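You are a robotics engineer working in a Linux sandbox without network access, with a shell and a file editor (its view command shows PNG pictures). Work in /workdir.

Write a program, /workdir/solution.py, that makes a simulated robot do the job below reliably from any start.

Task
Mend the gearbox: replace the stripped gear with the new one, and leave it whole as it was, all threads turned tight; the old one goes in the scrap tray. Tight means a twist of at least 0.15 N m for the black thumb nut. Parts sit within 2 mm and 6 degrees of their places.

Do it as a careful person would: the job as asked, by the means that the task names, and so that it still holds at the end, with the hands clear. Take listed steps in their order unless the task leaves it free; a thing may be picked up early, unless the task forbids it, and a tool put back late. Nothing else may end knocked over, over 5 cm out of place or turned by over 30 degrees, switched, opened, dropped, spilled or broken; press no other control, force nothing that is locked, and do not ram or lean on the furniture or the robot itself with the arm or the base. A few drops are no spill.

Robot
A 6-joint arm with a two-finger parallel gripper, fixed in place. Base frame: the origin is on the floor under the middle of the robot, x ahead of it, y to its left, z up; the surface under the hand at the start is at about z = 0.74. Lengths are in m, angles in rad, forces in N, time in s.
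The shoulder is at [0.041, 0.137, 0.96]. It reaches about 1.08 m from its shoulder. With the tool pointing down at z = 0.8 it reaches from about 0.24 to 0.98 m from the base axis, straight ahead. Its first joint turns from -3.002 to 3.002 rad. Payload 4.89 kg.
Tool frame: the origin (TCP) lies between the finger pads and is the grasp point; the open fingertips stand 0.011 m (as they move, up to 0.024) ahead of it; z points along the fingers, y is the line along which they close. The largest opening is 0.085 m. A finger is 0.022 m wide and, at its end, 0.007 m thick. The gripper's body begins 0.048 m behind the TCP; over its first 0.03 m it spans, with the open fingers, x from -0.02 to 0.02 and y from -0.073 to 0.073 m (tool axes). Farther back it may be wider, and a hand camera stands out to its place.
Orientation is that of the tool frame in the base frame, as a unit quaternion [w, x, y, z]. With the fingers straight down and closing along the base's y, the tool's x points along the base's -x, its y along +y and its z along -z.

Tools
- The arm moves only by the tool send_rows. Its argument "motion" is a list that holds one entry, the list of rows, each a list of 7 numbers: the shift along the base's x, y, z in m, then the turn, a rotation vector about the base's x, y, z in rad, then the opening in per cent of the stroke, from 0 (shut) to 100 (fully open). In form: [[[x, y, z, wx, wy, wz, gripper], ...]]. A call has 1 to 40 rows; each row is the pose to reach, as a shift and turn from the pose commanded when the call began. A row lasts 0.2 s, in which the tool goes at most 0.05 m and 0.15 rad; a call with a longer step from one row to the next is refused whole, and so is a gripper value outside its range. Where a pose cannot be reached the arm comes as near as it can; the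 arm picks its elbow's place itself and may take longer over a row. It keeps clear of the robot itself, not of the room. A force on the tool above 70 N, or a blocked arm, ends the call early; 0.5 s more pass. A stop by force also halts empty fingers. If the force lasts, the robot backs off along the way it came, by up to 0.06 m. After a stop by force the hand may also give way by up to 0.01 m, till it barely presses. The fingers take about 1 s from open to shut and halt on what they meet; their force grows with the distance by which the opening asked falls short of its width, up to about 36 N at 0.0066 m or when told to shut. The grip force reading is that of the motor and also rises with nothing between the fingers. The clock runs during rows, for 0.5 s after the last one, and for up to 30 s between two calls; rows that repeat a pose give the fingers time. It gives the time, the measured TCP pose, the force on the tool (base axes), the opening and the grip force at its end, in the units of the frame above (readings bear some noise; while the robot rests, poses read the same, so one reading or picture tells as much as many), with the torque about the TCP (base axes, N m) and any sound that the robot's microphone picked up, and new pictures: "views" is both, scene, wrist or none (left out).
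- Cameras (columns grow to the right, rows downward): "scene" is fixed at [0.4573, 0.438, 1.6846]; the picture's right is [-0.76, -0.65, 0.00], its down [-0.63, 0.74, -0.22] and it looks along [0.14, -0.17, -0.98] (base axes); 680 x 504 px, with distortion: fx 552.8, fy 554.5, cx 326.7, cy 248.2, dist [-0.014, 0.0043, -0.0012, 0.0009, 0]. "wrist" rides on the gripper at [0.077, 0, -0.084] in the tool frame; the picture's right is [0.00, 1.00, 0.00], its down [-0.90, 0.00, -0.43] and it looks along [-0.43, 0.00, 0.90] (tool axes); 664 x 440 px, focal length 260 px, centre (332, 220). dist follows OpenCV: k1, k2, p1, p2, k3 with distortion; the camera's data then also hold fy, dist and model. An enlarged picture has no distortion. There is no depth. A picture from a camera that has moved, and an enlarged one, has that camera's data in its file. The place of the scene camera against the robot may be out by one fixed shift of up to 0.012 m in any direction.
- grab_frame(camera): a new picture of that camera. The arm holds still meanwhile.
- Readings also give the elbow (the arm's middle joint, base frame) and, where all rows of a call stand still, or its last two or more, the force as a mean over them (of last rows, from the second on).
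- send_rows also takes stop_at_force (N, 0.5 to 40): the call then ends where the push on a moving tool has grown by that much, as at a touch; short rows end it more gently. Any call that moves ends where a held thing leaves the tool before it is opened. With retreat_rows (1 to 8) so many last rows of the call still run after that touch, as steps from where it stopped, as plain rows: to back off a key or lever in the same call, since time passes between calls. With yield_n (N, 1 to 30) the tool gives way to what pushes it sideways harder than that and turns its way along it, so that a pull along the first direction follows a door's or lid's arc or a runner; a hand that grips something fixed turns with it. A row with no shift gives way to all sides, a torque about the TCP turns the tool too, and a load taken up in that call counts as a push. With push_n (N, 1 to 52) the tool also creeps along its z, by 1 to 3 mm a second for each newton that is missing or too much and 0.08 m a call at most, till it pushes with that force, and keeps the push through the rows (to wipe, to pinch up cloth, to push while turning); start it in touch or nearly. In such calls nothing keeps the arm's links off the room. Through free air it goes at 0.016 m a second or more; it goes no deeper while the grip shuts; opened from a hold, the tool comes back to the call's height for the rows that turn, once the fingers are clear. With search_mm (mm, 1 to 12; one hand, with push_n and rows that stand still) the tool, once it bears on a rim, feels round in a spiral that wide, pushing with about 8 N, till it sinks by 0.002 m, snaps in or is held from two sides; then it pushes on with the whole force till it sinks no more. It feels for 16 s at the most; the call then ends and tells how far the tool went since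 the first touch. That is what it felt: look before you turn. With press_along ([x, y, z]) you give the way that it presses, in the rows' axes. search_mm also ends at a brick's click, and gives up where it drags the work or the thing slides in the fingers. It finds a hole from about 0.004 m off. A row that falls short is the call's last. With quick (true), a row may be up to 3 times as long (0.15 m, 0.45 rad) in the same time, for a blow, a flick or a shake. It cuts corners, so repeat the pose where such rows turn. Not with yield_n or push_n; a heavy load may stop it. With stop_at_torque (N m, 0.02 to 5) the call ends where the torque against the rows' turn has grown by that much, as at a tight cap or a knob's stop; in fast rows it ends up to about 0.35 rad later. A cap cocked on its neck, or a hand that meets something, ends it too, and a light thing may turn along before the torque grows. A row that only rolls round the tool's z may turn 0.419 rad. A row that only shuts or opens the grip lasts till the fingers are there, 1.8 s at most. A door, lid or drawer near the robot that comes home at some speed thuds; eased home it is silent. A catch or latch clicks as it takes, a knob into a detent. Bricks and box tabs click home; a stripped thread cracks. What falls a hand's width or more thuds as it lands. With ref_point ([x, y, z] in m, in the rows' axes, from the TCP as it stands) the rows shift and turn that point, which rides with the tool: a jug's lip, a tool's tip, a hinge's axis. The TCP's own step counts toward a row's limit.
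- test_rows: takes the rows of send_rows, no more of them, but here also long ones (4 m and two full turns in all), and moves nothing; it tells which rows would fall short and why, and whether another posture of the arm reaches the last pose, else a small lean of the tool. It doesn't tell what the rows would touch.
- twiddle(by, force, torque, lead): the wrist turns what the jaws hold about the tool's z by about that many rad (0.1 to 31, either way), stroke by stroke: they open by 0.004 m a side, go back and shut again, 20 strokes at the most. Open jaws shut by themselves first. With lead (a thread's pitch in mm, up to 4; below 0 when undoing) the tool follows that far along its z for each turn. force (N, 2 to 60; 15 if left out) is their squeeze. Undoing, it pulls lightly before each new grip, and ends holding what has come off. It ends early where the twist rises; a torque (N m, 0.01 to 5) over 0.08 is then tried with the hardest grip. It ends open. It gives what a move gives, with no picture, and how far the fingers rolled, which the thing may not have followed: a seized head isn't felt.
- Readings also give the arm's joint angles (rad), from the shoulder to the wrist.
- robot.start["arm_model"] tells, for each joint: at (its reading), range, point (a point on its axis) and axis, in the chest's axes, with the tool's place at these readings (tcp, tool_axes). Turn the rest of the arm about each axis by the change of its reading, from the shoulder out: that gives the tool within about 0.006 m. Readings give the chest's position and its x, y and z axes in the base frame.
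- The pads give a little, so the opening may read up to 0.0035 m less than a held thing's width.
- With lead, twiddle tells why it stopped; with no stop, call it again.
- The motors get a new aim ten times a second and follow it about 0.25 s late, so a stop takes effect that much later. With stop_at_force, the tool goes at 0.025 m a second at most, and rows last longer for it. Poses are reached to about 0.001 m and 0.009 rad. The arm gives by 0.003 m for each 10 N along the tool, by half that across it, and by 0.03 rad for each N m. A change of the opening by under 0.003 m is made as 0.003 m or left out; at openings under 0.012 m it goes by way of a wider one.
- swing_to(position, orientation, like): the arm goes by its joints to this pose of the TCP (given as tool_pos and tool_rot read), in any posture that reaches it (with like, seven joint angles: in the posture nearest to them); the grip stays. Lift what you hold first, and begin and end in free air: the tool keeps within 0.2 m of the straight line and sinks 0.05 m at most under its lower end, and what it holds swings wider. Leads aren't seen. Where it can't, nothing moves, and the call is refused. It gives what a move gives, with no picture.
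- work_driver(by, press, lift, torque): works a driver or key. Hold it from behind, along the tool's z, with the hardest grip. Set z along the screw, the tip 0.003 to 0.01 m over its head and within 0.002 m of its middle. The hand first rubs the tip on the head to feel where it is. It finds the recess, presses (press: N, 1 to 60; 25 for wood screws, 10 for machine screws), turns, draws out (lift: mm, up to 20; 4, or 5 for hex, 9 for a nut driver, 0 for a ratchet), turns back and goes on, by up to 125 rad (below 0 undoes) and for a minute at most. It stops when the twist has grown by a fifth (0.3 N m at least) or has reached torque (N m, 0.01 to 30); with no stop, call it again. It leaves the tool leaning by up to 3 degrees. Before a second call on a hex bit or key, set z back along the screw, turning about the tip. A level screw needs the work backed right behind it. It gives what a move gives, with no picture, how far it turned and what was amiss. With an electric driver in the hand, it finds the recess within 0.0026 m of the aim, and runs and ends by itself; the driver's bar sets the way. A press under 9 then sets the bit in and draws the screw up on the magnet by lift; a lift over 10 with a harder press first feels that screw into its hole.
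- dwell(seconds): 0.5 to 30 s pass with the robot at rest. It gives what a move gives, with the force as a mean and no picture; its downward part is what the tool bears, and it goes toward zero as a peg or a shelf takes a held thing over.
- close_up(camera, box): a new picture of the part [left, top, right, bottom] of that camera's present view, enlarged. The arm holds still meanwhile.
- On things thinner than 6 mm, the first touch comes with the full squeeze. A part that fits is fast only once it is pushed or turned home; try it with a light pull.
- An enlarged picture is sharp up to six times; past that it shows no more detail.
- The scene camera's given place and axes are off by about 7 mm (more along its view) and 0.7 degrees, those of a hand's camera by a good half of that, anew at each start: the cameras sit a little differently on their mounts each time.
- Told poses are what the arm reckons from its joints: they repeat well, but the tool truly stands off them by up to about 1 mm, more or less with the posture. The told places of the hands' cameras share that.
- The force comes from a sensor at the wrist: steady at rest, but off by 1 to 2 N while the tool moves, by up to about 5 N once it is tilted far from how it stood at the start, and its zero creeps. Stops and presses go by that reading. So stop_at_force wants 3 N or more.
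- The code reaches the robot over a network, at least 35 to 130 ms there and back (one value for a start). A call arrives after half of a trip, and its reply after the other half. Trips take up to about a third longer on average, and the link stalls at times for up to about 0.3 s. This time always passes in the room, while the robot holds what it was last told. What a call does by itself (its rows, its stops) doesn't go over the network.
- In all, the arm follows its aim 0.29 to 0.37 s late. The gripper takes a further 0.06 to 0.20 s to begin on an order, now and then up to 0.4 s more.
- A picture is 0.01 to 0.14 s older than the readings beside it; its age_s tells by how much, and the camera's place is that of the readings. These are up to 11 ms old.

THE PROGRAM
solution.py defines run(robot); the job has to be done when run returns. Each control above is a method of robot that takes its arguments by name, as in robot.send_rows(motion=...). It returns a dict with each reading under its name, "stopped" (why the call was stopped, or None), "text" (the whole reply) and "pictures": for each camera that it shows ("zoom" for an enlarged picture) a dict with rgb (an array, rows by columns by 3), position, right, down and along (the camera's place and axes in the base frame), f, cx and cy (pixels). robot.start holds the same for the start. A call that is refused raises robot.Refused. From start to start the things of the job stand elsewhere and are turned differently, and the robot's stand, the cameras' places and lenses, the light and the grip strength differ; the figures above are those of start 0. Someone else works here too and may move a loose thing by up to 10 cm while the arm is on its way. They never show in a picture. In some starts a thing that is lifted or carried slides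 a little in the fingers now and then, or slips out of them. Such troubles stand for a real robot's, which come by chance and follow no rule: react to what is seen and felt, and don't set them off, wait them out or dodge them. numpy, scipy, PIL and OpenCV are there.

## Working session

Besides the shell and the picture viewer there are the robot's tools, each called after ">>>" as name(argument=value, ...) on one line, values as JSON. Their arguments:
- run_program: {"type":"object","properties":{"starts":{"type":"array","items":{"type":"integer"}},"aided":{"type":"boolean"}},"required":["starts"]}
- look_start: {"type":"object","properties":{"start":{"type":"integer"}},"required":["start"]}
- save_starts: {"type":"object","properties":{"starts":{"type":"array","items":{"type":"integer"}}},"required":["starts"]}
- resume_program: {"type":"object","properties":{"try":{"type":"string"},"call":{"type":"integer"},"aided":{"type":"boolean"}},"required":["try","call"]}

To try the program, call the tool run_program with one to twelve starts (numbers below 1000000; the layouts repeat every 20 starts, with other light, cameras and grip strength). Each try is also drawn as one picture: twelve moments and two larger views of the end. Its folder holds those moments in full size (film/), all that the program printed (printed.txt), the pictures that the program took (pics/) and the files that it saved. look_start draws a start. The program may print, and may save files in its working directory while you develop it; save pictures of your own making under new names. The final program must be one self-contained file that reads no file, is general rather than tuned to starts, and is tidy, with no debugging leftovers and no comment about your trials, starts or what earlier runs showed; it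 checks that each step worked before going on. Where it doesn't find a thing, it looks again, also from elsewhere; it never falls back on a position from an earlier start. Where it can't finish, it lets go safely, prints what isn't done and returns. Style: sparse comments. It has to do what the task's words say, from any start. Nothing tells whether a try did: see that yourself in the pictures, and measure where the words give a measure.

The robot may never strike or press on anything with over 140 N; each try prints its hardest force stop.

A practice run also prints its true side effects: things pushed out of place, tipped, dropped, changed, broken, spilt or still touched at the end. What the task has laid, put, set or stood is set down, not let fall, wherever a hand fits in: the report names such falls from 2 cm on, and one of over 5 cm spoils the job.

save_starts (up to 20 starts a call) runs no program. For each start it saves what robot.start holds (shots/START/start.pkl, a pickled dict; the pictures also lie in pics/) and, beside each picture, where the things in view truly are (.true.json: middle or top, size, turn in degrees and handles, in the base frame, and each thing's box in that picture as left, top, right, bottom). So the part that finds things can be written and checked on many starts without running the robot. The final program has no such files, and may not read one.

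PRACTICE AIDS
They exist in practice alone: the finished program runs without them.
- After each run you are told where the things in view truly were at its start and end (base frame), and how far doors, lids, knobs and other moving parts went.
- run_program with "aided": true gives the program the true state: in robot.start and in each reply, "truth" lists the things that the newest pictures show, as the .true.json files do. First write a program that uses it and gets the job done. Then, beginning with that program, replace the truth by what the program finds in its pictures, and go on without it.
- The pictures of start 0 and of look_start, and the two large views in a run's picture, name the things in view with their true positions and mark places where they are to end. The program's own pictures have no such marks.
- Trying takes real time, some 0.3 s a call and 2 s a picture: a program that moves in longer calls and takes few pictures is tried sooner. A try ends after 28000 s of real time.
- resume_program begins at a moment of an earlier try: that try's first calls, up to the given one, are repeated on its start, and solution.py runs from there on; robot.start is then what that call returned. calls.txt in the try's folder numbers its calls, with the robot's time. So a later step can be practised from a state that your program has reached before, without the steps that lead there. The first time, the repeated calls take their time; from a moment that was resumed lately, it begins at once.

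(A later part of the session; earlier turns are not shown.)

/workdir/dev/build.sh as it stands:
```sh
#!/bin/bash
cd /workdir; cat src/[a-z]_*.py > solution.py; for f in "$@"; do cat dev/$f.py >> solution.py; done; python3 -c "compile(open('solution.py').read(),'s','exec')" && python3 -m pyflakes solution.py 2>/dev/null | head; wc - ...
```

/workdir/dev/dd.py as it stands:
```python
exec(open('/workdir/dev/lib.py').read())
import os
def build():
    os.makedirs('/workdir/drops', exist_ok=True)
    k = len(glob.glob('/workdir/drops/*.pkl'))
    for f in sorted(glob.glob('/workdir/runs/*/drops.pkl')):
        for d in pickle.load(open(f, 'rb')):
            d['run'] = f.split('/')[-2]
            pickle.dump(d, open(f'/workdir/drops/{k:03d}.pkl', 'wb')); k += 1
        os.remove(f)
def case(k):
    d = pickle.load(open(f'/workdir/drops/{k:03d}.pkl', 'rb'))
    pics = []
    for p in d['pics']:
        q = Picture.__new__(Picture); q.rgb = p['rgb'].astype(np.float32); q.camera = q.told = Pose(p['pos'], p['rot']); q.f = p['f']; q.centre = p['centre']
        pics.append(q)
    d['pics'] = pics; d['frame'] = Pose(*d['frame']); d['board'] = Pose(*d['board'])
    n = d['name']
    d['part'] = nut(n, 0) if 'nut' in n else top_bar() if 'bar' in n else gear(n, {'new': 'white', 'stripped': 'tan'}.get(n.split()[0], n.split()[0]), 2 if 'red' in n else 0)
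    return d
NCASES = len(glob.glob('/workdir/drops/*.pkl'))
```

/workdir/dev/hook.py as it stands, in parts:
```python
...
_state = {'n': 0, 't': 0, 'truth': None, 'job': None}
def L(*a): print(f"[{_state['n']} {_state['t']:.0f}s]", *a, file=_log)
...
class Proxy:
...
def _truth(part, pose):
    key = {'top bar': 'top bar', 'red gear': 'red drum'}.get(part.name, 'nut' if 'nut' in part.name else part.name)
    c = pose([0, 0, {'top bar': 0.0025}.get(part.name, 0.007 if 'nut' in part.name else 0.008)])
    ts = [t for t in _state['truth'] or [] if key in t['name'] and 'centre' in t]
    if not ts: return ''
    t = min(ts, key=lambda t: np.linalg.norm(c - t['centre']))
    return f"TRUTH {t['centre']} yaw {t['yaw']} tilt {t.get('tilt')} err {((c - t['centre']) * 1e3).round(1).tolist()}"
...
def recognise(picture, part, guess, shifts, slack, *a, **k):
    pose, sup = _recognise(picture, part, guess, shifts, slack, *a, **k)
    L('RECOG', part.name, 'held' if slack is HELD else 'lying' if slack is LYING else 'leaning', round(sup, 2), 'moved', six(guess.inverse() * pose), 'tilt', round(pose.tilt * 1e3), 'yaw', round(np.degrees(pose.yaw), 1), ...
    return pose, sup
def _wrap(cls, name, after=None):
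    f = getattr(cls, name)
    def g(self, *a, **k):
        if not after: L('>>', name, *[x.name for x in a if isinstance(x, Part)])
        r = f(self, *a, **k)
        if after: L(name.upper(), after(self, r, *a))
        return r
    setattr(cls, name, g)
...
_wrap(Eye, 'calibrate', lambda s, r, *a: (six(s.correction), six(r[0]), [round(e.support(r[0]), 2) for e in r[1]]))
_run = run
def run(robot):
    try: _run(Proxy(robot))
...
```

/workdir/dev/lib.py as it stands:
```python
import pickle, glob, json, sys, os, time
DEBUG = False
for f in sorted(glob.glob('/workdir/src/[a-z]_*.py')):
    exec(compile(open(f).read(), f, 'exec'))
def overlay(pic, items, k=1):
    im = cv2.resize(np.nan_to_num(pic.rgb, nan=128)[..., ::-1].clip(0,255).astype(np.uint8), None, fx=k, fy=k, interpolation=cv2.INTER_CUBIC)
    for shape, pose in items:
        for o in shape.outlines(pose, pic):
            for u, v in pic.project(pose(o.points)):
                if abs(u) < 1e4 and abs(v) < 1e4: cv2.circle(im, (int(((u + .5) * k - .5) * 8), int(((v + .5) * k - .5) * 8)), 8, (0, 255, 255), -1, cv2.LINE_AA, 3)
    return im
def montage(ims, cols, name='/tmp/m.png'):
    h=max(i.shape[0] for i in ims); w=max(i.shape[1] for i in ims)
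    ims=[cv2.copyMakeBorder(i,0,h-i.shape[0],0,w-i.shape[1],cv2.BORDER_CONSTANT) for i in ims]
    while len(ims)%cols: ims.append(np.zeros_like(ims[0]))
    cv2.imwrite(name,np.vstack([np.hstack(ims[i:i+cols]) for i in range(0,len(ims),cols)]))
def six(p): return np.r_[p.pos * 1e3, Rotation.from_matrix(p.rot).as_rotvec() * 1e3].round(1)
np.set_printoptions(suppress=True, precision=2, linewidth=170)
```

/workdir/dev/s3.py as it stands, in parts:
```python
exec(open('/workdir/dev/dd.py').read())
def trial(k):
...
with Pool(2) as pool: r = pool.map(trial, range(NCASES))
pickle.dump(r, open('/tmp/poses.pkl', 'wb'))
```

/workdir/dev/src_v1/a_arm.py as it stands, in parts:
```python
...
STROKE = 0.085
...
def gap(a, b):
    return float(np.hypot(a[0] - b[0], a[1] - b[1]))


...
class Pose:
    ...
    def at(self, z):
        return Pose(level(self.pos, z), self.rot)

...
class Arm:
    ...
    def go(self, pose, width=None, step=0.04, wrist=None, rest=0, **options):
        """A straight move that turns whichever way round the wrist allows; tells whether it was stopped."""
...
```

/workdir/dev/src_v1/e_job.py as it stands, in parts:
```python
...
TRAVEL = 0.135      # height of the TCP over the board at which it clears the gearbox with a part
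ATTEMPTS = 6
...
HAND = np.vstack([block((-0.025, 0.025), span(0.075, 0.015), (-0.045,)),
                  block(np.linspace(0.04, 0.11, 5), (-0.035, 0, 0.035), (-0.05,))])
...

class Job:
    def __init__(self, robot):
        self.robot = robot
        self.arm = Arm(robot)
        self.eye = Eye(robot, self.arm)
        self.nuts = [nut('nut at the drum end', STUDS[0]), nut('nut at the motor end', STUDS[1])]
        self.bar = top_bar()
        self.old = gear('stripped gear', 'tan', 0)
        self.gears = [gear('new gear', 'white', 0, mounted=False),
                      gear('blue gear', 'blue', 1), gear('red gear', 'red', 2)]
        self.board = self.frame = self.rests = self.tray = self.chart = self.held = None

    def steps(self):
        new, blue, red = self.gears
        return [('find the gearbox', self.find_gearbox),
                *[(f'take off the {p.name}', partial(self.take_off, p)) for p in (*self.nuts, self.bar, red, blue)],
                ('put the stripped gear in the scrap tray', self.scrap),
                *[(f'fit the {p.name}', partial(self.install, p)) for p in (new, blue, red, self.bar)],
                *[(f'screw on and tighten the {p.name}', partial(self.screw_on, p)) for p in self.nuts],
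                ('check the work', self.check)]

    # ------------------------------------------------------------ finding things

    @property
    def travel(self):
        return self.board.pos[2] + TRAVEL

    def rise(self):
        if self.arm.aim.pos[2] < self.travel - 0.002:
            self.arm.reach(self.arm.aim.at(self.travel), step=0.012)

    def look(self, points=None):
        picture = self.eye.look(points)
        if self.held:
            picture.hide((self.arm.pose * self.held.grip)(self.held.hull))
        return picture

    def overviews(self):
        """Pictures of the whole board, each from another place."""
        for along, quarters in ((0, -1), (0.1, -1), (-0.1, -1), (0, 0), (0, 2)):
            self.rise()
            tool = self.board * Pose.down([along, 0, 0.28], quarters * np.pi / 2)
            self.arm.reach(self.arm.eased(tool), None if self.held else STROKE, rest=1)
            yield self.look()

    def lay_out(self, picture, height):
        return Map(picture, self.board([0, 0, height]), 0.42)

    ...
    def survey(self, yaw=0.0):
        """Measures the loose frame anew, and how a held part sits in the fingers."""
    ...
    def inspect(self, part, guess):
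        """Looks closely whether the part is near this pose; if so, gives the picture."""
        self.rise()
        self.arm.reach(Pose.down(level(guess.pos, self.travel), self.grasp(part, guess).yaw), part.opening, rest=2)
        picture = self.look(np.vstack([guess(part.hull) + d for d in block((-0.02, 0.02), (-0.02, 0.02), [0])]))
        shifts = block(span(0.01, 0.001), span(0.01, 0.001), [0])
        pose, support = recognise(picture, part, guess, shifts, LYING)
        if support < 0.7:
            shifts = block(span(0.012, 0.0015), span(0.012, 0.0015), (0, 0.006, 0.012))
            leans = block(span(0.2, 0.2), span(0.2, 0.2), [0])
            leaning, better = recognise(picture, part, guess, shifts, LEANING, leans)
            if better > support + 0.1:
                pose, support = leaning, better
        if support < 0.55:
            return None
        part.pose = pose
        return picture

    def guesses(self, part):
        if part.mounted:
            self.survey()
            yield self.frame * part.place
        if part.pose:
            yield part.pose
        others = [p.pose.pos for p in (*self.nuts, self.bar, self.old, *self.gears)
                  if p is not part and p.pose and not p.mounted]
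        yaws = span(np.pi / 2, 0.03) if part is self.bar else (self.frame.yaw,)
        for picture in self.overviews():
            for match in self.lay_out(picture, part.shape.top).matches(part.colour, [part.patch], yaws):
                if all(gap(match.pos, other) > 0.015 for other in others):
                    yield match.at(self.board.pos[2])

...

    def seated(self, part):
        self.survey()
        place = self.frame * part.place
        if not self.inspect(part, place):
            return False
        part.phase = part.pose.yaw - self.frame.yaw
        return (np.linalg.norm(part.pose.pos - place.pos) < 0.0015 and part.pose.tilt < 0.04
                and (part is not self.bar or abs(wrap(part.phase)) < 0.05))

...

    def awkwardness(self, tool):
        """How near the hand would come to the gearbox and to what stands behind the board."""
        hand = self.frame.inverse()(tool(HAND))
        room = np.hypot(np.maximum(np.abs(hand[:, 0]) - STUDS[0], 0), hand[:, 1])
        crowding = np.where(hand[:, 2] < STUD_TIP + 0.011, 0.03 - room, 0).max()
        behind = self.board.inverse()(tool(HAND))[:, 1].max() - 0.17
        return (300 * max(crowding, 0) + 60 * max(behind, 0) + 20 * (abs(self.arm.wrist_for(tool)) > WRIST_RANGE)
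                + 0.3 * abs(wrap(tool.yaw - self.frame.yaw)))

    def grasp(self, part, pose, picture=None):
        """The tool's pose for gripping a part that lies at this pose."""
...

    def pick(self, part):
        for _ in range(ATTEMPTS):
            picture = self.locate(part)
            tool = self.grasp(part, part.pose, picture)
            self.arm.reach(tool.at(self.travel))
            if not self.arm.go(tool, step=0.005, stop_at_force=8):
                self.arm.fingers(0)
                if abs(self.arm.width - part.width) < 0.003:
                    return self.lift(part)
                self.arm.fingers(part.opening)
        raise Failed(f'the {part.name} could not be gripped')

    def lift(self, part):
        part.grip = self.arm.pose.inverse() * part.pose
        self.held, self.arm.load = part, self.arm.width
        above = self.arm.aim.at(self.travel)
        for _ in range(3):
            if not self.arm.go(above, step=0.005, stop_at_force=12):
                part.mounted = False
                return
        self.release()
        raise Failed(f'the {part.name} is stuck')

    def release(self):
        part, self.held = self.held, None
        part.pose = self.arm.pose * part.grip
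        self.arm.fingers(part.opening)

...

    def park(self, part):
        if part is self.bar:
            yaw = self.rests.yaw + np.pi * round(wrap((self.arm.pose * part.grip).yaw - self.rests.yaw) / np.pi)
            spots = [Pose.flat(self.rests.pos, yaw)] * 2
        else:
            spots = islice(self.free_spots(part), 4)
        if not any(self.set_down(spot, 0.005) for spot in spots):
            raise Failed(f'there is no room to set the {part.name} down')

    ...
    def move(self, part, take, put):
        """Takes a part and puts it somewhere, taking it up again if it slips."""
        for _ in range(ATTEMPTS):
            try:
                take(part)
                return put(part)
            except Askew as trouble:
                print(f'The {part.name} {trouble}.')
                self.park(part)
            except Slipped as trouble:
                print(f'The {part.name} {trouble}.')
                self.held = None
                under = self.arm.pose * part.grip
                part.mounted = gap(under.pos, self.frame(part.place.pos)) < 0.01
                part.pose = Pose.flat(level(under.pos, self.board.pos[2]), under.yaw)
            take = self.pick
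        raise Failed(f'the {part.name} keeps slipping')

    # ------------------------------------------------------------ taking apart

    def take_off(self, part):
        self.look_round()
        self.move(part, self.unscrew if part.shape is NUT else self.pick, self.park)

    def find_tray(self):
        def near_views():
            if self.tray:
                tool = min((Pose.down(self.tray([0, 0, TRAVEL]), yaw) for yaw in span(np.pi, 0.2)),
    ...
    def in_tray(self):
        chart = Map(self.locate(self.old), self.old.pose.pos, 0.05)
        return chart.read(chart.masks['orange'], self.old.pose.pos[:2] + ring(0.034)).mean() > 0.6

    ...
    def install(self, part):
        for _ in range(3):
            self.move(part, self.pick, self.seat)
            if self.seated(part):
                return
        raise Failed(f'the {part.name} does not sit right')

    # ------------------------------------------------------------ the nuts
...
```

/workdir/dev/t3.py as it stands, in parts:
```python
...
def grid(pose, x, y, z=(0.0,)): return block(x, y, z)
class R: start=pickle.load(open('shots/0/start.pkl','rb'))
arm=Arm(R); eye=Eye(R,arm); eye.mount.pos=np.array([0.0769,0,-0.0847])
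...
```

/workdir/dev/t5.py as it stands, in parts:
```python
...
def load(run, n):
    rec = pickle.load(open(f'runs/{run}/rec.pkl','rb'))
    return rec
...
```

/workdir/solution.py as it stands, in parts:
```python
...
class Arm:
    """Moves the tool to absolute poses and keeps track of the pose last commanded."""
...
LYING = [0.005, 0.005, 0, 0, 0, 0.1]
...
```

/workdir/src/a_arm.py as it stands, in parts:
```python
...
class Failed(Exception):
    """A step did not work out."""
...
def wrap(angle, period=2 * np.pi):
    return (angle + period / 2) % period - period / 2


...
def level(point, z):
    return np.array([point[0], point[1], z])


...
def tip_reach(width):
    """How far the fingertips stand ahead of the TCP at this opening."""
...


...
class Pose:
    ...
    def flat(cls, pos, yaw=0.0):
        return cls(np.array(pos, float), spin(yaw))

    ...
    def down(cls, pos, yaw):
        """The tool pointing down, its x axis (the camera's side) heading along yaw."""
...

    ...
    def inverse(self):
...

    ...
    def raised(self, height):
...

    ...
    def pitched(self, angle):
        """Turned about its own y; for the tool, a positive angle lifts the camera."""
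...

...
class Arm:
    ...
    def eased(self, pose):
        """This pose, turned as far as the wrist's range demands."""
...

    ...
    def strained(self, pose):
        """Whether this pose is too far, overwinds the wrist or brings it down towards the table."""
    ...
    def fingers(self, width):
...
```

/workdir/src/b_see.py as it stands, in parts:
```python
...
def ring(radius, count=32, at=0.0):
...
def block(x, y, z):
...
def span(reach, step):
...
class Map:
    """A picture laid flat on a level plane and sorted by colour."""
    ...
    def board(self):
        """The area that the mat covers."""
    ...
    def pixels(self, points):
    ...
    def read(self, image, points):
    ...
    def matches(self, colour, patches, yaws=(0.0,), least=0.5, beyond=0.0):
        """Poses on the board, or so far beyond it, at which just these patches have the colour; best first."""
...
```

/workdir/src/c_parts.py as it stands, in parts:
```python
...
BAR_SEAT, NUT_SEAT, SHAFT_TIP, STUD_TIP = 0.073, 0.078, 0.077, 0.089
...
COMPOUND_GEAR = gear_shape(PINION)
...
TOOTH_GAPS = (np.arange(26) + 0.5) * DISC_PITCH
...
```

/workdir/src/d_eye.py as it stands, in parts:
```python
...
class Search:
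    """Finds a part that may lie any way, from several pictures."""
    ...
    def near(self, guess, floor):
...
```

```bash
cd /workdir; cat > src/d_room.py <<'E'


# ---------------------------------------------------------------- room for the hand

def fingertips(width):
    sides = width / 2 + np.array([0, 0.014])
    return block(span(0.011, 0.011), np.r_[sides, -sides], [tip_reach(width)])


def hand_points(width):
    """Points on the fingers, the gripper's body, the wrist and the camera, the jaws a little wider than this."""
    knuckles = np.array([-1, 1]) * (width / 2 + 0.022)
    return np.vstack([fingertips(width), block((-0.014, 0.014), knuckles, [tip_reach(width) - 0.015]),
                      block((-0.02, 0.02), span(0.075, 0.015), [-0.045]),
                      *[np.c_[ring(0.045 if z > -0.2 else 0.06, 12), np.full(12, z)] for z in span(0.1, 0.025) - 0.19],
                      block(np.linspace(0.05, 0.095, 4), span(0.045, 0.0225), [-0.08])])


class Room:
    """How high things stand on and around the board, but for one part."""

    def __init__(self, charts, board, frame, gears, part):
        self.chart, self.floor = charts[0], board.pos[2]
        along, across, _ = board.inverse()(self.chart.points).transpose(2, 0, 1)
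        x, y, _ = frame.inverse()(self.chart.points).transpose(2, 0, 1)
        clear = np.any([chart.masks['mat'] for chart in charts], 0).astype(np.uint8)
        cv2.fillConvexPoly(clear, cv2.convexHull(np.round(self.chart.pixels(part.pose(part.hull))).astype(np.int32)), 1)
        layers = [(clear == 0, 0.02), (across > 0.185, 0.26), (np.maximum(np.abs(along) - 0.21, -across) > 0.2, 0.04)]
        layers += [(np.hypot(x - g.place.pos[0], y) < 0.03, g.place.pos[2] + 0.008) for g in gears]
        plate = (np.abs(x) < 0.106) & (np.abs(y) < 0.043)
        layers[0] = (clear == 0) & ~plate, 0.02
        layers += [(plate, 0.012), ((np.abs(x) < 0.098) & (np.abs(y) < 0.012), STUD_TIP + 0.003)]
        self.heights = np.max([area * height for area, height in layers], 0)

    def hits(self, points):
        """How many of the points would meet something."""
        depths = self.chart.read(self.heights, points) + self.floor - points[:, 2]
        return np.clip(depths / 0.005, 0, 1).sum()
E
python3 - <<'E'
def sub(f, a, b):
    s = open(f).read(); assert s.count(a) == 1, (s.count(a), a); open(f, 'w').write(s.replace(a, b))
E='src/e_job.py'; s=open(E).read()
def between(a, b): 
    s=open(E).read(); i=s.index(a); return s[i:s.index(b, i)]
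sub(E, "self.chart = self.held = None", "self.chart = self.room = self.held = None")
sub(E, between("    @property\n    def travel", "    def look(self"), '''    @property
    def travel(self):
        hanging = self.held.grip(self.held.hull)[:, 2].max() if self.held else 0
        return self.board.pos[2] + max(TRAVEL, hanging + 0.1)

    def rise(self):
        if self.arm.aim.pos[2] < self.travel - 0.002:
            self.arm.reach(self.arm.aim.at(self.travel), step=0.012)
        if self.arm.aim.tilt < np.pi - 0.15:
            self.arm.reach(Pose.down(self.arm.aim.pos, self.arm.aim.yaw))

''')
sub(E, between("        if support < 0.7:\n", "        if support < 0.55:\n            return None"), "")
sub(E, between("    def guesses(self, part):", "    def seated(self"), '''    def taken(self, point, part):
        """Whether another part is known to be there."""
        poses = [self.frame * p.place if p.mounted else p.pose for p in self.parts if p is not part]
        return any(np.linalg.norm(pose.pos - point) < 0.015 for pose in poses if pose)

    def sightings(self, part, least=0.5, beyond=0.0):
        yaws = span(np.pi / 2, 0.03) if part is self.bar else (self.frame.yaw,)
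        for picture in self.overviews():
            for match in self.lay_out(picture, part.shape.top).matches(part.colour, [part.patch], yaws, least, beyond):
                match = match.at(self.board.pos[2])
                if not self.taken(match.pos, part) and self.board.inverse()(match.pos)[1] < 0.19:
                    yield match

    def locate(self, part):
        """Finds a part that stands upright, and gives a close picture of it."""
        if part.mounted:
            self.survey()
        known = self.frame * part.place if part.mounted else part.pose
        for guess in chain([known] if known else [], self.sightings(part)):
            picture = self.inspect(part, guess)
            if picture:
                part.mounted = gap(part.pose.pos, self.frame(part.place.pos)) < 0.003
                if part.mounted:
                    part.phase = part.pose.yaw - self.frame.yaw
                return picture
        return None

''')
sub(E, "        self.board = self.frame = self.rests", "        self.parts = [*self.nuts, self.bar, self.old, *self.gears]\n        self.board = self.frame = self.rests")
sub(E, '''        behind = self.board.inverse()(tool(HAND))[:, 1].max() - 0.17
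        return (300 * max(crowding, 0) + 60 * max(behind, 0) + 20''', '''        return (300 * max(crowding, 0) + 60 * self.overhang(tool) + 20''')
sub(E, "    def awkwardness(self, tool):", '''    def overhang(self, tool):
        return max(self.board.inverse()(tool(HAND))[:, 1].max() - 0.17, 0)

    def awkwardness(self, tool):''')
sub(E, between("    def pick(self, part):", "    def lift(self"), '''    def hover(self, tool, opening=None):
        """Comes over this pose, the tool upright on the way."""
        self.rise()
        if tool.tilt < np.pi - 0.15:
            self.arm.reach(Pose.down(level(tool.pos, self.travel), tool.yaw), opening)
        self.arm.reach(tool.at(self.travel), opening)

    def seize(self, part, tool, width, opening):
        """Grips and lifts a part, if it is where and as wide as expected."""
        self.hover(tool, opening)
        if not self.arm.go(tool, step=0.005, stop_at_force=8):
            self.arm.fingers(0)
            if abs(self.arm.width - width) < 0.003:
                self.lift(part)
                return True
            self.arm.fingers(opening)
        return False

    def pick(self, part):
        for attempt in range(ATTEMPTS):
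            if part.fallen:
                self.recover(part, attempt > 1)
            picture = self.locate(part)
            if picture and self.seize(part, self.grasp(part, part.pose, picture), part.width, part.opening):
                return
            part.fallen = True
        raise Failed(f'the {part.name} could not be gripped')

''')
sub(E, "        self.arm.fingers(part.opening)\n\n    def measure_grip", "        self.arm.fingers(part.girth + 0.014 if part.fallen else part.opening)\n\n    def measure_grip")
sub(E, '''        self.arm.reach(tool.at(self.travel))
        if not self.arm.go(tool.raised(slow)''', '''        self.hover(tool)
        if not self.arm.go(tool.raised(slow)''')
sub(E, '''    def park(self, part):
''', '''    def park(self, part):
        if part.fallen:
            return self.lay_down(part)
''')
sub(E, between("                self.held = None\n                under", "        raise Failed(f'the {part.name} keeps"), '''                self.held = None
                under = self.arm.pose * part.grip
                part.pose = Pose.flat(level(under.pos, self.board.pos[2]), under.yaw)
            part.fallen, part.mounted, take = True, False, self.pick
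''')
sub(E, "    # ------------------------------------------------------------ taking apart\n", '''    # ------------------------------------------------------------ after a fall

    def views_round(self, part, guess):
        tall = gap(guess.pos, self.frame.pos) < 0.11 and abs(self.frame.inverse()(guess.pos)[1]) < 0.035
        reach = (part.radius + 0.032) * np.array([-1, 1])
        window = level(guess.pos, self.board.pos[2]) + block(reach, reach, (0, 0.09 if tall else 0.015))
        self.rise()
        for quarters in (0, -1, 2, 1):
            tool = self.arm.eased(Pose.down(level(guess.pos, self.travel + 0.02), self.board.yaw + quarters * np.pi / 2))
            self.arm.reach(Pose(tool.pos - self.board.rot[:, 1] * self.overhang(tool), tool.rot), STROKE, rest=2)
            yield self.look(window)

    def study(self, part):
        """Finds a part whichever way it lies, and what stands around it."""
        guesses = chain([part.pose or self.frame * part.place], self.sightings(part, 0.25, 0.08), [self.frame * part.place])
        visited, best = [], (0.8, None, None)
        for guess in guesses:
            while all(gap(guess.pos, place) > 0.02 for place in visited):
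                visited.append(guess.pos)
                pictures = list(self.views_round(part, guess))
                pose, likeness = Search(pictures, part).near(guess, self.board.pos[2])
                if likeness > 0.6 and not self.taken(pose.pos, part):
                    guess = pose
                    best = max(best, (likeness, pose, pictures), key=lambda result: result[0])
            if best[0] > 1.3:
                break
        _, part.pose, pictures = best
        if not part.pose:
            raise Failed(f'the {part.name} is not in sight')
        charts = [self.lay_out(picture, 0.004) for picture in (*pictures, next(self.overviews()))]
        gears = [p for p in (self.old, *self.gears) if p.mounted]
        self.room = Room(charts, self.board, self.frame, gears, part)

    def stands(self, part):
        """Whether a part stands upright where it can be gripped as usual."""
        if part.pose.tilt * max(part.radius, 0.025) > 0.0025:
            return False
        levels = [z for z in (0, part.place.pos[2]) if abs(part.pose.pos[2] - self.board.pos[2] - z) < 0.0025]
        part.pose = Pose.flat(level(part.pose.pos, self.board.pos[2] + levels[0]) if levels else part.pose.pos,
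                              part.pose.yaw)
        return (gap(part.pose.pos, self.frame(part.place.pos)) < 0.003
                or self.room.hits(self.grasp(part, part.pose)(hand_points(part.width))) < 0.5)

    def rim_grasps(self, part):
        """Ways to grip a part across its rim, each with the angle between the tool and the part's axis."""
        floor, hull = part.lowest(part.pose) + 0.001, part.pose(part.hull)
        yaws = TOOTH_GAPS if part.shape is COMPOUND_GEAR else part.grips
        offsets = span(0.096, 0.032) if part is self.bar else span(0.005, 0.005)
        for yaw, pitch, offset in product(yaws, span(np.pi, PITCH_STEP), offsets):
            tool = (part.pose * Pose.down(part.shape.middle, yaw) * Pose.flat([offset, 0, 0])).pitched(pitch)
            if tool.tilt > np.pi - STEEPEST_GRASP:
                tool = tool * Pose.flat([0, 0, 0.006 - tip_reach(part.girth)])
                tool = tool.raised(max(floor - tool(fingertips(part.girth))[:, 2].min(), 0))
                if tool.inverse()(hull)[:, 2].min() > -0.035:
                    yield tool, abs(pitch), abs(offset) / part.radius

    def take_by_rim(self, part, tried):
        def cost(tool, angle, offset):
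            outcome = min(unrest(max(angle - EASY_PITCH, 0)), unrest(min(angle + EASY_PITCH, np.pi)))
            again = sum(np.linalg.norm(tool(hand) - other(hand), axis=1).max() < 0.04 for other in tried)
            return (3 * self.room.hits(tool(hand)) + 20 * self.arm.strained(tool) + 3 * again + outcome
                    + 0.3 * (np.pi - tool.tilt) + 2 * abs(tool.rot[2, 1]) + 0.3 * offset)

        hand = hand_points(part.girth)
        tool, _, _ = min(self.rim_grasps(part), key=lambda grasp: cost(*grasp))
        tried.append(tool)
        return self.seize(part, tool, part.girth, part.girth + 0.014)

    def lay_down(self, part):
        """Sets a part down in a clear place, turned as far towards upright as the hand allows."""
        def touching(pitch):
            tool = Pose.down([0, 0, 0], 0).pitched(pitch)
            lowest = min(part.lowest(tool * part.grip), tool(fingertips(part.girth))[:, 2].min())
            return Pose(-level((tool * part.grip)(part.shape.middle), lowest), tool.rot)

        def cost(place):
            return (3 * self.room.hits(place(needed)) + 0.2 * self.room.hits(place(lane))
                    + 20 * self.arm.strained(place * tool) + abs(place.rot[:, 0] @ self.board.rot[:, 1])
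                    + 2 * gap(place.pos, self.frame([0.2, 0.05, 0])))

        hand = hand_points(part.girth)
        tool = min((t for t in map(touching, span(1.48, PITCH_STEP)) if t(hand)[:, 2].min() > -1e-4),
                   key=lambda t: unrest((t * part.grip).tilt) + 0.1 * (np.pi - t.tilt))
        needed = np.vstack([tool(hand), block(span(part.radius + 0.025, 0.01), span(part.girth / 2 + 0.025, 0.01), [0.01])])
        lane = Pose.down([-part.radius, 0, 0.025], 0).pitched(STEEPEST_GRASP)(hand)
        places = (self.board * Pose.flat(spot, yaw) for spot in block(span(0.32, 0.02), span(0.12, 0.02), [0])
                  for yaw in np.r_[span(0.5, 0.25), np.pi + span(0.5, 0.25)])
        self.lower(min(places, key=cost) * tool, 0.012)
        self.release()
        part.pose = Pose.flat(part.pose(part.shape.middle), part.pose.yaw)

    def recover(self, part, elsewhere):
        """Brings a part that may lie any way to stand upright."""
        tried = []
        for _ in range(8):
            self.study(part)
            if not elsewhere and self.stands(part):
                part.fallen = part.mounted = False
                return
            if self.take_by_rim(part, tried):
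                self.lay_down(part)
                tried, elsewhere = [], False
        raise Failed(f'the {part.name} could not be set upright')

    # ------------------------------------------------------------ taking apart
''')
sub(E, "\n\nclass Job:", '''PITCH_STEP, EASY_PITCH, STEEPEST_GRASP = np.radians([5, 50, 66])


def unrest(tilt):
    """How bad it is to let a part go at this tilt: either it tips upright, or it had better lie flat."""
    return tilt if tilt < 1.25 else 2 + np.pi - tilt


class Job:''')
sub(E, '''        chart = Map(self.locate(self.old), self.old.pose.pos, 0.05)
''', '''        picture = self.locate(self.old)
        if not picture:
            return False
        chart = Map(picture, self.old.pose.pos, 0.05)
''')
sub(E, '''            if self.seated(part):
                return
        raise Failed(f'the {part.name} does not sit right')''', '''            if self.seated(part):
                return
            part.fallen, part.mounted = True, False
        raise Failed(f'the {part.name} does not sit right')''')
sub(E, '''        self.locate(part)
        turns = 0.0''', '''        if not (self.locate(part) and part.mounted):
            raise Failed(f'the {part.name} is not on its stud')
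        turns = 0.0''')
E
grep -n "HAND = " -A6 src/e_job.py; dev/build.sh
cat > dev/s4.py <<'E'
exec(open('/workdir/dev/dd.py').read())
poses = pickle.load(open('/tmp/poses.pkl', 'rb'))
class R: pass
def trial(k):
    d = case(k); r = R(); r.start = pickle.load(open('shots/0/start.pkl', 'rb'))
    job = Job(r); job.board, job.frame = d['board'], d['frame']
    part = [p for p in job.parts if p.name == d['name']][0]
    order = [*job.nuts, job.bar, job.gears[2], job.gears[1], job.old, job.gears[0]]
    for p in order[:order.index(part) + 1]: p.mounted = False
    part.pose = Pose(*poses[k]); part.fallen = True
    job.room = Room([job.lay_out(p, 0.004) for p in d['pics']], job.board, job.frame, [p for p in (job.old, *job.gears) if p.mounted], part)
    txt = f"{k} {part.name[:8]} at {(job.frame.inverse()(part.pose.pos)*1e3).round().astype(int).tolist()} tilt {np.degrees(part.pose.tilt):.0f}"
    t0 = time.time()
    if job.stands(part): return txt + ' stands'
    out = {}
    def desc(t, w): return f"yaw {np.degrees(wrap(t.yaw - job.frame.yaw)):.0f} pitch {np.degrees(np.arcsin(t.rot[2,0])):.0f} roll {np.degrees(np.arcsin(t.rot[2,1])):.0f} at {(job.frame.inverse()(t.pos)*1e3).round().astype(int).tolist()} hits {job.room.hits(t(hand_points(w))):.1f}{' STRAIN' * bool(job.arm.strained(t))}"
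    def seize(p, tool, w, o): out['g'] = desc(tool, w); p.grip = tool.inverse() * p.pose; return True
    def lower(tool, slow): out['r'] = desc(tool, part.girth) + f' -> {np.degrees((tool * part.grip).tilt):.0f}'
    job.seize, job.lower, job.release = seize, lower, lambda: None
    job.take_by_rim(part, []); job.lay_down(part)
    return f"{txt} | {out['g']} | {out['r']} {time.time() - t0:.0f}s"
from multiprocessing import Pool
cv2.setNumThreads(1)
with Pool(2) as pool: print(*pool.map(trial, [int(a) for a in sys.argv[1:]] or range(NCASES)), sep='\n')
E
OMP_NUM_THREADS=1 python3 dev/s4.py
```

```text
8:HAND = np.vstack([block((-0.025, 0.025), span(0.075, 0.015), (-0.045,)),
9-                  block(np.linspace(0.04, 0.11, 5), (-0.035, 0, 0.035), (-0.05,))])
10-CALIBRATION_VIEWS = [(-0.08, 0.055, -1), (0, 0.055, -1), (0.08, 0.055, -1), (0.02, 0, 0),
11-                     (-0.04, 0, 0), (0, -0.055, 1), (0.03, 0, 2)]
12-PITCH_STEP, EASY_PITCH, STEEPEST_GRASP = np.radians([5, 50, 66])
13-
14-
1493 solution.py
0 nut at t at [41, -128, 1] tilt 1 | yaw -102 pitch 0 roll 0 at [41, -128, 27] hits 0.0 | yaw -180 pitch 0 roll 0 at [153, 70, 27] hits 0.0 -> 0 1s
1 nut at t at [-158, -37, 14] tilt 177 | yaw 14 pitch 63 roll 0 at [-173, -40, 22] hits 0.0 | yaw 0 pitch -50 roll 0 at [175, 89, 24] hits 0.0 -> 70 1s
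2 new gear at [171, 46, 17] tilt 178 | yaw 161 pitch 64 roll 1 at [178, 44, 21] hits 0.0 | yaw 0 pitch -50 roll 0 at [202, 69, 30] hits 0.0 -> 65 1s
3 nut at t at [131, -72, 16] tilt 150 | yaw -117 pitch 60 roll 7 at [144, -56, 23] hits 0.1 | yaw -1 pitch -50 roll 0 at [216, 103, 24] hits 0.0 -> 40 1s
4 nut at t at [-187, -17, 4] tilt 3 | yaw -131 pitch 45 roll 0 at [-179, -7, 29] hits 5.0 | yaw -1 pitch 45 roll 0 at [183, 105, 26] hits 0.0 -> 0 1s
5 top bar at [1, -49, 12] tilt 131 | yaw 161 pitch -16 roll 49 at [-71, -59, 37] hits 0.0 | yaw -1 pitch 85 roll 0 at [146, 93, 155] hits 0.0 -> 70 1s
6 red gear at [24, 80, 16] tilt 180 | yaw -126 pitch 0 roll -0 at [24, 80, 27] hits 0.0 | yaw -1 pitch 0 roll 0 at [196, 105, 27] hits 0.0 -> 180 1s
7 blue gea at [-61, 151, 15] tilt 180 | yaw -60 pitch 0 roll -0 at [-61, 151, 27] hits 0.0 | yaw -1 pitch 0 roll 0 at [196, 104, 27] hits 0.0 -> 180 1s
8 stripped at [-82, 33, 28] tilt 179 | yaw -89 pitch 0 roll 0 at [-82, 33, 39] hits 0.0 | yaw -1 pitch 0 roll 0 at [196, 105, 27] hits 0.0 -> 180 1s
9 new gear at [44, -99, 5] tilt 12 | yaw -28 pitch 5 roll -5 at [46, -102, 25] hits 0.0 | yaw -1 pitch -5 roll 0 at [203, 105, 21] hits 0.0 -> 0 1s
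10 nut at t at [125, -1, 17] tilt 163 | yaw -176 pitch 63 roll -1 at [143, 1, 23] hits 0.0 | yaw -0 pitch -50 roll 0 at [221, 106, 24] hits 0.0 -> 50 1s
11 nut at t at [-142, -31, 14] tilt 177 | yaw -61 pitch -2 roll 0 at [-141, -32, 24] hits 0.0 | yaw -0 pitch -5 roll 0 at [203, 106, 25] hits 0.0 -> 180 1s
12 top bar at [-6, -75, 11] tilt 1 | yaw -14 pitch 0 roll 0 at [56, -91, 36] hits 0.0 | yaw -0 pitch 0 roll 0 at [266, 106, 25] hits 0.0 -> 0 1s
13 red gear at [49, 51, 8] tilt 19 | yaw -86 pitch -16 roll 1 at [49, 52, 24] hits 0.0 | yaw -0 pitch -35 roll 0 at [205, 106, 23] hits 0.0 -> 0 1s
14 blue gea at [-21, 59, 7] tilt 15 | yaw -92 pitch 0 roll -1 at [-21, 60, 23] hits 0.0 | yaw -0 pitch -15 roll 0 at [205, 106, 22] hits 0.0 -> 0 1s
15 stripped at [-62, 86, 5] tilt 11 | yaw 147 pitch -1 roll -1 at [-63, 87, 21] hits 0.0 | yaw -0 pitch 10 roll 0 at [199, 106, 22] hits 0.0 -> 0 1s
16 new gear at [47, -2, 41] tilt 4 | yaw -21 pitch 0 roll 0 at [47, -2, 63] hits 0.0 | yaw -0 pitch 0 roll 0 at [201, 106, 21] hits 0.0 -> 0 1s
17 nut at t at [23, -65, 1] tilt 3 stands
18 nut at t at [-79, -57, 12] tilt 89 | yaw -51 pitch 41 roll -23 at [-84, -60, 34] hits 0.0 | yaw 0 pitch 75 roll 0 at [193, 86, 25] hits 0.0 -> 60 1s
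19 top bar at [-15, -65, 17] tilt 166 | yaw 146 pitch 62 roll -13 at [65, -74, 27] hits 0.0 | yaw -179 pitch -80 roll 0 at [101, 101, 88] hits 0.0 -> 30 1s
20 red gear at [52, 68, 6] tilt 12 | yaw -88 pitch 2 roll 1 at [52, 69, 23] hits 0.0 | yaw -180 pitch -10 roll 0 at [192, 62, 22] hits 0.0 -> 0 1s
21 blue gea at [-19, 60, 7] tilt 15 | yaw 83 pitch 0 roll 2 at [-19, 60, 24] hits 0.0 | yaw -180 pitch 15 roll 0 at [198, 62, 22] hits 0.0 -> 0 1s
22 stripped at [-62, 66, 7] tilt 16 | yaw -172 pitch 9 roll -12 at [-61, 70, 30] hits 0.0 | yaw -180 pitch 20 roll 0 at [201, 60, 22] hits 0.0 -> 0 1s
23 new gear at [151, -68, 16] tilt 180 | yaw 28 pitch 65 roll 0 at [140, -74, 20] hits 0.0 | yaw 0 pitch -55 roll 0 at [206, 82, 33] hits 0.0 -> 60 1s
24 nut at t at [117, -51, 1] tilt 1 stands
25 nut at t at [-129, -46, 1] tilt 2 stands
26 top bar at [-11, -111, 6] tilt 4 | yaw -13 pitch 2 roll 2 at [-11, -110, 26] hits 0.0 | yaw 0 pitch 5 roll 0 at [204, 122, 25] hits 0.0 -> 0 1s
27 red gear at [50, 65, 6] tilt 13 | yaw 84 pitch 2 roll 1 at [49, 65, 22] hits 0.0 | yaw -180 pitch 15 roll 0 at [190, 62, 22] hits 0.0 -> 0 1s
28 blue gea at [-25, 50, 9] tilt 19 | yaw 87 pitch 16 roll 1 at [-25, 52, 24] hits 0.0 | yaw -180 pitch 35 roll 0 at [209, 62, 23] hits 0.0 -> 0 1s
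29 stripped at [57, 127, 16] tilt 179 | yaw -137 pitch 1 roll 0 at [57, 127, 27] hits 0.0 | yaw -180 pitch 0 roll 0 at [206, 62, 27] hits 0.0 -> 180 1s
30 new gear at [138, 9, -1] tilt 0 stands
31 nut at t at [193, -32, 5] tilt 47 | yaw -124 pitch 2 roll -3 at [194, -28, 33] hits 1.0 | yaw 0 pitch -45 roll 0 at [222, 105, 25] hits 0.0 -> 0 1s
32 nut at t at [-202, -64, 5] tilt 47 | yaw -110 pitch -1 roll 4 at [-203, -72, 30] hits 0.0 | yaw 0 pitch 45 roll 0 at [232, 65, 25] hits 0.0 -> 0 1s
33 top bar at [1, -57, 10] tilt 157 | yaw 145 pitch 53 roll -23 at [112, -55, 31] hits 1.4 | yaw -180 pitch -85 roll 0 at [79, 99, 105] hits 0.0 -> 35 0s
34 red gear at [45, 39, 11] tilt 0 | yaw -95 pitch 0 roll 0 at [45, 44, 32] hits 0.0 | yaw 0 pitch 0 roll 0 at [199, 105, 21] hits 0.0 -> 0 1s
35 blue gea at [10, 0, 73] tilt 22 | yaw -37 pitch -1 roll 10 at [11, 2, 91] hits 0.0 | yaw 0 pitch -20 roll 0 at [209, 105, 22] hits 0.0 -> 0 1s
36 new gear at [-5, 0, 77] tilt 0 | yaw 40 pitch 0 roll 0 at [-5, 0, 98] hits 0.0 | yaw 0 pitch 0 roll 0 at [204, 106, 21] hits 0.0 -> 0 1s
37 nut at t at [118, -53, 1] tilt 2 stands
38 nut at t at [-131, -45, 14] tilt 177 | yaw 149 pitch -32 roll -2 at [-135, -43, 27] hits 0.0 | yaw -0 pitch -30 roll 0 at [212, 70, 27] hits 0.0 -> 180 1s
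39 top bar at [5, -55, 6] tilt 176 | yaw -177 pitch 35 roll 4 at [111, -55, 28] hits 0.9 | yaw -180 pitch -85 roll 0 at [114, 90, 170] hits 0.0 -> 60 1s
40 red gear at [-59, 126, 17] tilt 180 | yaw 167 pitch 65 roll -0 at [-47, 123, 20] hits 0.0 | yaw -0 pitch -55 roll 0 at [220, 109, 33] hits 0.0 -> 60 1s
41 blue gea at [9, 59, 7] tilt 16 | yaw -92 pitch 1 roll -0 at [9, 59, 24] hits 0.0 | yaw -0 pitch -15 roll 0 at [212, 109, 22] hits 0.0 -> 0 1s
42 new gear at [167, -1, 16] tilt 180 | yaw 146 pitch 65 roll -0 at [177, -8, 20] hits 0.0 | yaw -0 pitch -55 roll 0 at [220, 69, 33] hits 0.0 -> 60 1s
43 nut at t at [105, -172, 3] tilt 90 | yaw 56 pitch -4 roll 41 at [89, -172, 27] hits 9.5 | yaw -1 pitch -50 roll 0 at [227, 89, 31] hits 0.0 -> 45 1s
44 nut at t at [-90, 0, 85] tilt 1 stands
45 top bar at [-25, -56, 6] tilt 180 | yaw -1 pitch 65 roll -0 at [-137, -55, 22] hits 0.0 | yaw 179 pitch -85 roll 0 at [79, 96, 93] hits 0.0 -> 30 0s
46 red gear at [66, 133, 0] tilt 0 stands
47 blue gea at [-64, 97, 16] tilt 180 | yaw -178 pitch 65 roll 0 at [-51, 98, 20] hits 0.0 | yaw -1 pitch -55 roll 0 at [218, 113, 33] hits 0.0 -> 60 1s
48 stripped at [-12, 138, -1] tilt 0 stands
49 new gear at [-22, -118, 0] tilt 0 stands
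```

```bash
cd /workdir; cat > src/d_room.py <<'E'


# ---------------------------------------------------------------- room for the hand

BODY = np.vstack([block((-0.02, 0.02), span(0.075, 0.015), [-0.045]),
                  block(np.linspace(0.05, 0.095, 4), span(0.045, 0.0225), [-0.08]),
                  *[np.c_[ring(0.045 if z > -0.2 else 0.06, 12), np.full(12, z)] for z in span(0.1, 0.025) - 0.19]])


def finger_points(width):
    """Points on the fingers, on their way from a little wider to this opening."""
    tips, knuckles = (np.outer([-1, 1], width / 2 + np.array(more)).ravel() for more in ([0.001, 0.008, 0.014], [0.022]))
    return np.vstack([block(span(0.011, 0.0055), tips, [tip_reach(width)]),
                      block((-0.014, 0.014), knuckles, [tip_reach(width) - 0.015])])


class Room:
    """How high things stand on and around the board, but for one part."""

    def __init__(self, charts, board, frame, gears, part):
        self.chart, self.floor = charts[0], board.pos[2]
        along, across, _ = board.inverse()(self.chart.points).transpose(2, 0, 1)
        x, y, _ = frame.inverse()(self.chart.points).transpose(2, 0, 1)
        plate = (np.abs(x) < 0.106) & (np.abs(y) < 0.043)
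        known = np.any([plate, *(chart.masks['mat'] for chart in charts)], 0).astype(np.uint8)
        cv2.fillConvexPoly(known, cv2.convexHull(np.round(self.chart.pixels(part.pose(part.hull))).astype(np.int32)), 1)
        layers = [(known == 0, 0.02), ((np.abs(along) > 0.41) | (across < -0.25), 0.04), (across > 0.185, 0.26),
                  (plate, 0.012), ((np.abs(x) < 0.098) & (np.abs(y) < 0.012), STUD_TIP + 0.003),
                  *[(np.hypot(x - g.place.pos[0], y) < 0.03, g.place.pos[2] + 0.008) for g in gears]]
        self.heights = np.max([area * height for area, height in layers], 0)

    def clash(self, points):
        """0 if these points are all clear, about 1 if one meets something, and more the deeper it goes."""
        depth = max((self.chart.read(self.heights, points) + self.floor - points[:, 2]).max(), 0)
        return min(depth / 0.004, 1) + depth / 0.04
E
python3 - <<'E'
def sub(f, a, b):
    s = open(f).read(); assert s.count(a) == 1, (s.count(a), a); open(f, 'w').write(s.replace(a, b))
E='src/e_job.py'
def between(a, b): 
    s=open(E).read(); i=s.index(a); return s[i:s.index(b, i)]
sub(E, between("        return (gap(part.pose.pos, self.frame(part.place.pos)) < 0.003\n", "        self.lower(min(places"), '''        tool = self.grasp(part, part.pose)
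        return (gap(part.pose.pos, self.frame(part.place.pos)) < 0.003
                or self.room.clash(tool(np.vstack([BODY, finger_points(part.width)]))) < 0.3)

    def rim_grasps(self, part):
        """Ways to grip a part across its rim, each with a rating of what it is good for."""
        floor, hull = part.lowest(part.pose) + 0.001, part.pose(part.hull)
        fingers, tip = finger_points(part.girth), tip_reach(part.girth)
        yaws = TOOTH_GAPS if part.shape is COMPOUND_GEAR else part.grips
        offsets = span(0.096, 0.032) if part is self.bar else [0]
        for yaw, pitch, offset, shift in product(yaws, span(np.pi, PITCH_STEP), offsets, span(0.005, 0.005)):
            contact = (part.pose * Pose.down(part.shape.middle + [offset, 0, 0], yaw)).pitched(pitch)
            if contact.tilt < np.pi - STEEPEST_GRASP:
                continue
            tool = contact * Pose.flat([shift, 0, 0.006 - tip])
            tool = tool.raised(max(floor - tool(fingers)[:, 2].min(), 0))
            x, _, z = tool.inverse()(contact.pos)
            hold = min(0.011 - abs(x), tip - z, 0.004)
            if hold > 0.001 and tool.inverse()(hull)[:, 2].min() > -0.035:
                outcome = min(unrest(np.clip(abs(pitch) + way * EASY_PITCH, 0, np.pi)) for way in (-1, 1))
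                yield tool, outcome + 3 * abs(offset) + 10 * abs(shift) - 100 * hold

    def take_by_rim(self, part, tried):
        def cost(tool, rating):
            again = sum(np.abs(tool(BODY) - other(BODY)).max() < 0.04 for other in tried)
            return (rating + 3 * (self.room.clash(tool(fingers)) + self.room.clash(tool(BODY)) + again)
                    + 20 * self.arm.strained(tool) + 0.3 * (np.pi - tool.tilt) + 6 * tool.rot[2, 1] ** 2)

        fingers = finger_points(part.girth)
        tool, _ = min(self.rim_grasps(part), key=lambda grasp: cost(*grasp), default=(None, None))
        if not tool:
            raise Failed(f'the {part.name} lies where it cannot be gripped')
        tried.append(tool)
        return self.seize(part, tool, part.girth, part.girth + 0.014)

    def lay_down(self, part):
        """Sets a part down in a clear place, turned as far towards upright as the hand allows."""
        def touching(pitch):
            tool = Pose.down([0, 0, 0], 0).pitched(pitch)
            lowest = min(part.lowest(tool * part.grip), tool(fingers)[:, 2].min())
            return Pose(-level((tool * part.grip)(part.shape.middle), lowest), tool.rot)

        def cost(place):
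            return (3 * self.room.clash(place(needed)) + self.room.clash(place(lane))
                    + 20 * self.arm.strained(place * tool) + abs(place.rot[:, 0] @ self.board.rot[:, 1])
                    + 2 * gap(place.pos, self.frame([0.2, 0.05, 0])))

        fingers = finger_points(part.girth)
        tool = min((t for t in map(touching, span(1.48, PITCH_STEP)) if t(BODY)[:, 2].min() > 0.002),
                   key=lambda t: unrest((t * part.grip).tilt) + 0.1 * (np.pi - t.tilt))
        bed = block(span(part.radius + 0.025, 0.01), span(part.girth / 2 + 0.025, 0.01), [0.008])
        needed = np.vstack([tool(BODY), tool(fingers), bed])
        lane = Pose.down([-part.radius, 0, 0.025], 0).pitched(STEEPEST_GRASP)(BODY)
        places = (self.board * Pose.flat(spot, yaw) for spot in block(span(0.32, 0.02), span(0.12, 0.02), [0])
                  for yaw in np.r_[span(0.5, 0.25), np.pi + span(0.5, 0.25)])
''')
E
sed -i 's/hits {job.room.hits(t(hand_points(w))):.1f}/hits {job.room.clash(t(finger_points(w))):.1f} {job.room.clash(t(BODY)):.1f}/' dev/s4.py
OMP_NUM_THREADS=1 python3 dev/s4.py 1 4 5 6 12 13 18 19 22 28 31 33 39 43 45
cat > dev/inject.py <<'E'

_rng = np.random.default_rng()
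INJECT = __P__
_lift = Job.lift
_done = set()
def _l(self, part):
    _state['inject'] = None
    was = part.mounted
    _lift(self, part)
    key = part.name, was
    if not part.fallen and key not in _done and _rng.random() < INJECT.get(part.name.split()[0], 0):
        _state['inject'] = part, was
    if not part.fallen: _done.add(key)
Job.lift = _l
_send = Arm.send
def _s(self, rows, **options):
    inj = _state.get('inject')
    shift, rot, w = rows[-1]
    if inj and self.load and not options and np.hypot(*shift[:2]) > 0.04:
        _state['inject'] = None
        part, was = inj
        n = max(len(rows), int(_rng.integers(4, 10)))
        share = _rng.uniform(0.05, 0.7) if was else _rng.uniform(0.4, 1)
        k = max(0, int(round(share * n)) - 1)
        L('INJECT', part.name, 'taking off' if was else 'fitting', round(share, 2))
        rows = [(shift * min(1, (i + 1) / n), rot * min(1, (i + 1) / n), part.width + 0.012 if k <= i < k + 4 else 0) for i in range(max(n, k + 4) + 8)][:40]
    return _send(self, rows, **options)
Arm.send = _s
E
python3 - <<'E'
s=open('/workdir/dev/hook.py').read()
s=s.replace("_run = run\n", '''def _desc(job, t): return f"yaw {np.degrees(wrap(t.yaw - job.frame.yaw)):.0f} pitch {np.degrees(np.arcsin(t.rot[2,0])):.0f} roll {np.degrees(np.arcsin(t.rot[2,1])):.0f} at {(job.frame.inverse()(t.pos)*1e3).round().astype(int).tolist()}"
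_wrap(Search, 'near', lambda s, r, *a: f"{s.part.name} {r[1]:.2f} tilt {np.degrees(r[0].tilt):.0f} guess off {gap(a[0].pos, r[0].pos) * 1e3:.0f} " + _truth(s.part, r[0]))
_wrap(Job, 'study', lambda s, r, *a: f"{a[0].name} at {(s.frame.inverse()(a[0].pose.pos)*1e3).round().astype(int).tolist()} tilt {np.degrees(a[0].pose.tilt):.0f}")
_wrap(Job, 'stands', lambda s, r, *a: bool(r))
_wrap(Job, 'seize', lambda s, r, *a: f"{a[0].name} {'RIM' if a[0].fallen else ''} {r} {_desc(s, a[1])} width {s.arm.width}")
_wrap(Job, 'release', lambda s, r, *a: _desc(s, s.arm.pose))
_run = run
''')
s=s.replace("'lying' if slack is LYING else 'leaning'", "'lying'")
open('/workdir/dev/hook.py','w').write(s)
E
cat > dev/inj.sh <<'E'
#!/bin/bash
cd /workdir; dev/build.sh hook inject; sed -i "s/__P__/$1/" solution.py
E
cat > dev/rl.sh <<'E'
#!/bin/bash
for f in "$@"; do echo "== $f"; grep -E "INJECT|NEAR|STUDY|STANDS|SEIZE.*(RIM|False)|Error|Trace|File|SEATED.*False" -A0 /workdir/runs/$f/log.txt | grep -v '^--' | sed -E 's/TRUTH \[[^]]*\] yaw [-0-9.]*/T/; s/nut at the (drum|motor) end/nut/' | cut -c1-150; done
E
chmod +x dev/*.sh; dev/inj.sh "dict(nut=0.6, red=0.7, blue=0.7, stripped=0.7, new=0.7)"
```

```text
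1587 solution.pymultiprocessing.pool.RemoteTraceback: 
"""
Traceback (most recent call last):
  File "/workdir/dev/s4.py", line 20, in trial
    job.take_by_rim(part, []); job.lay_down(part)
    ~~~~~~~~~~~~~~~^^^^^^^^^^
  File "/workdir/src/e_job.py", line 438, in take_by_rim
    raise Failed(f'the {part.name} lies where it cannot be gripped')
Failed: the top bar lies where it cannot be gripped
"""

The above exception was the direct cause of the following exception:

Traceback (most recent call last):
  File "/workdir/dev/s4.py", line 24, in <module>
    with Pool(2) as pool: print(*pool.map(trial, [int(a) for a in sys.argv[1:]] or range(NCASES)), sep='\n')
                                 ~~~~~~~~^^^^^^^^^^^^^^^^^^^^^^^^^^^^^^^^^^^^^^^^^^^^^^^^^^^^^^^^
Failed: the top bar lies where it cannot be gripped
```

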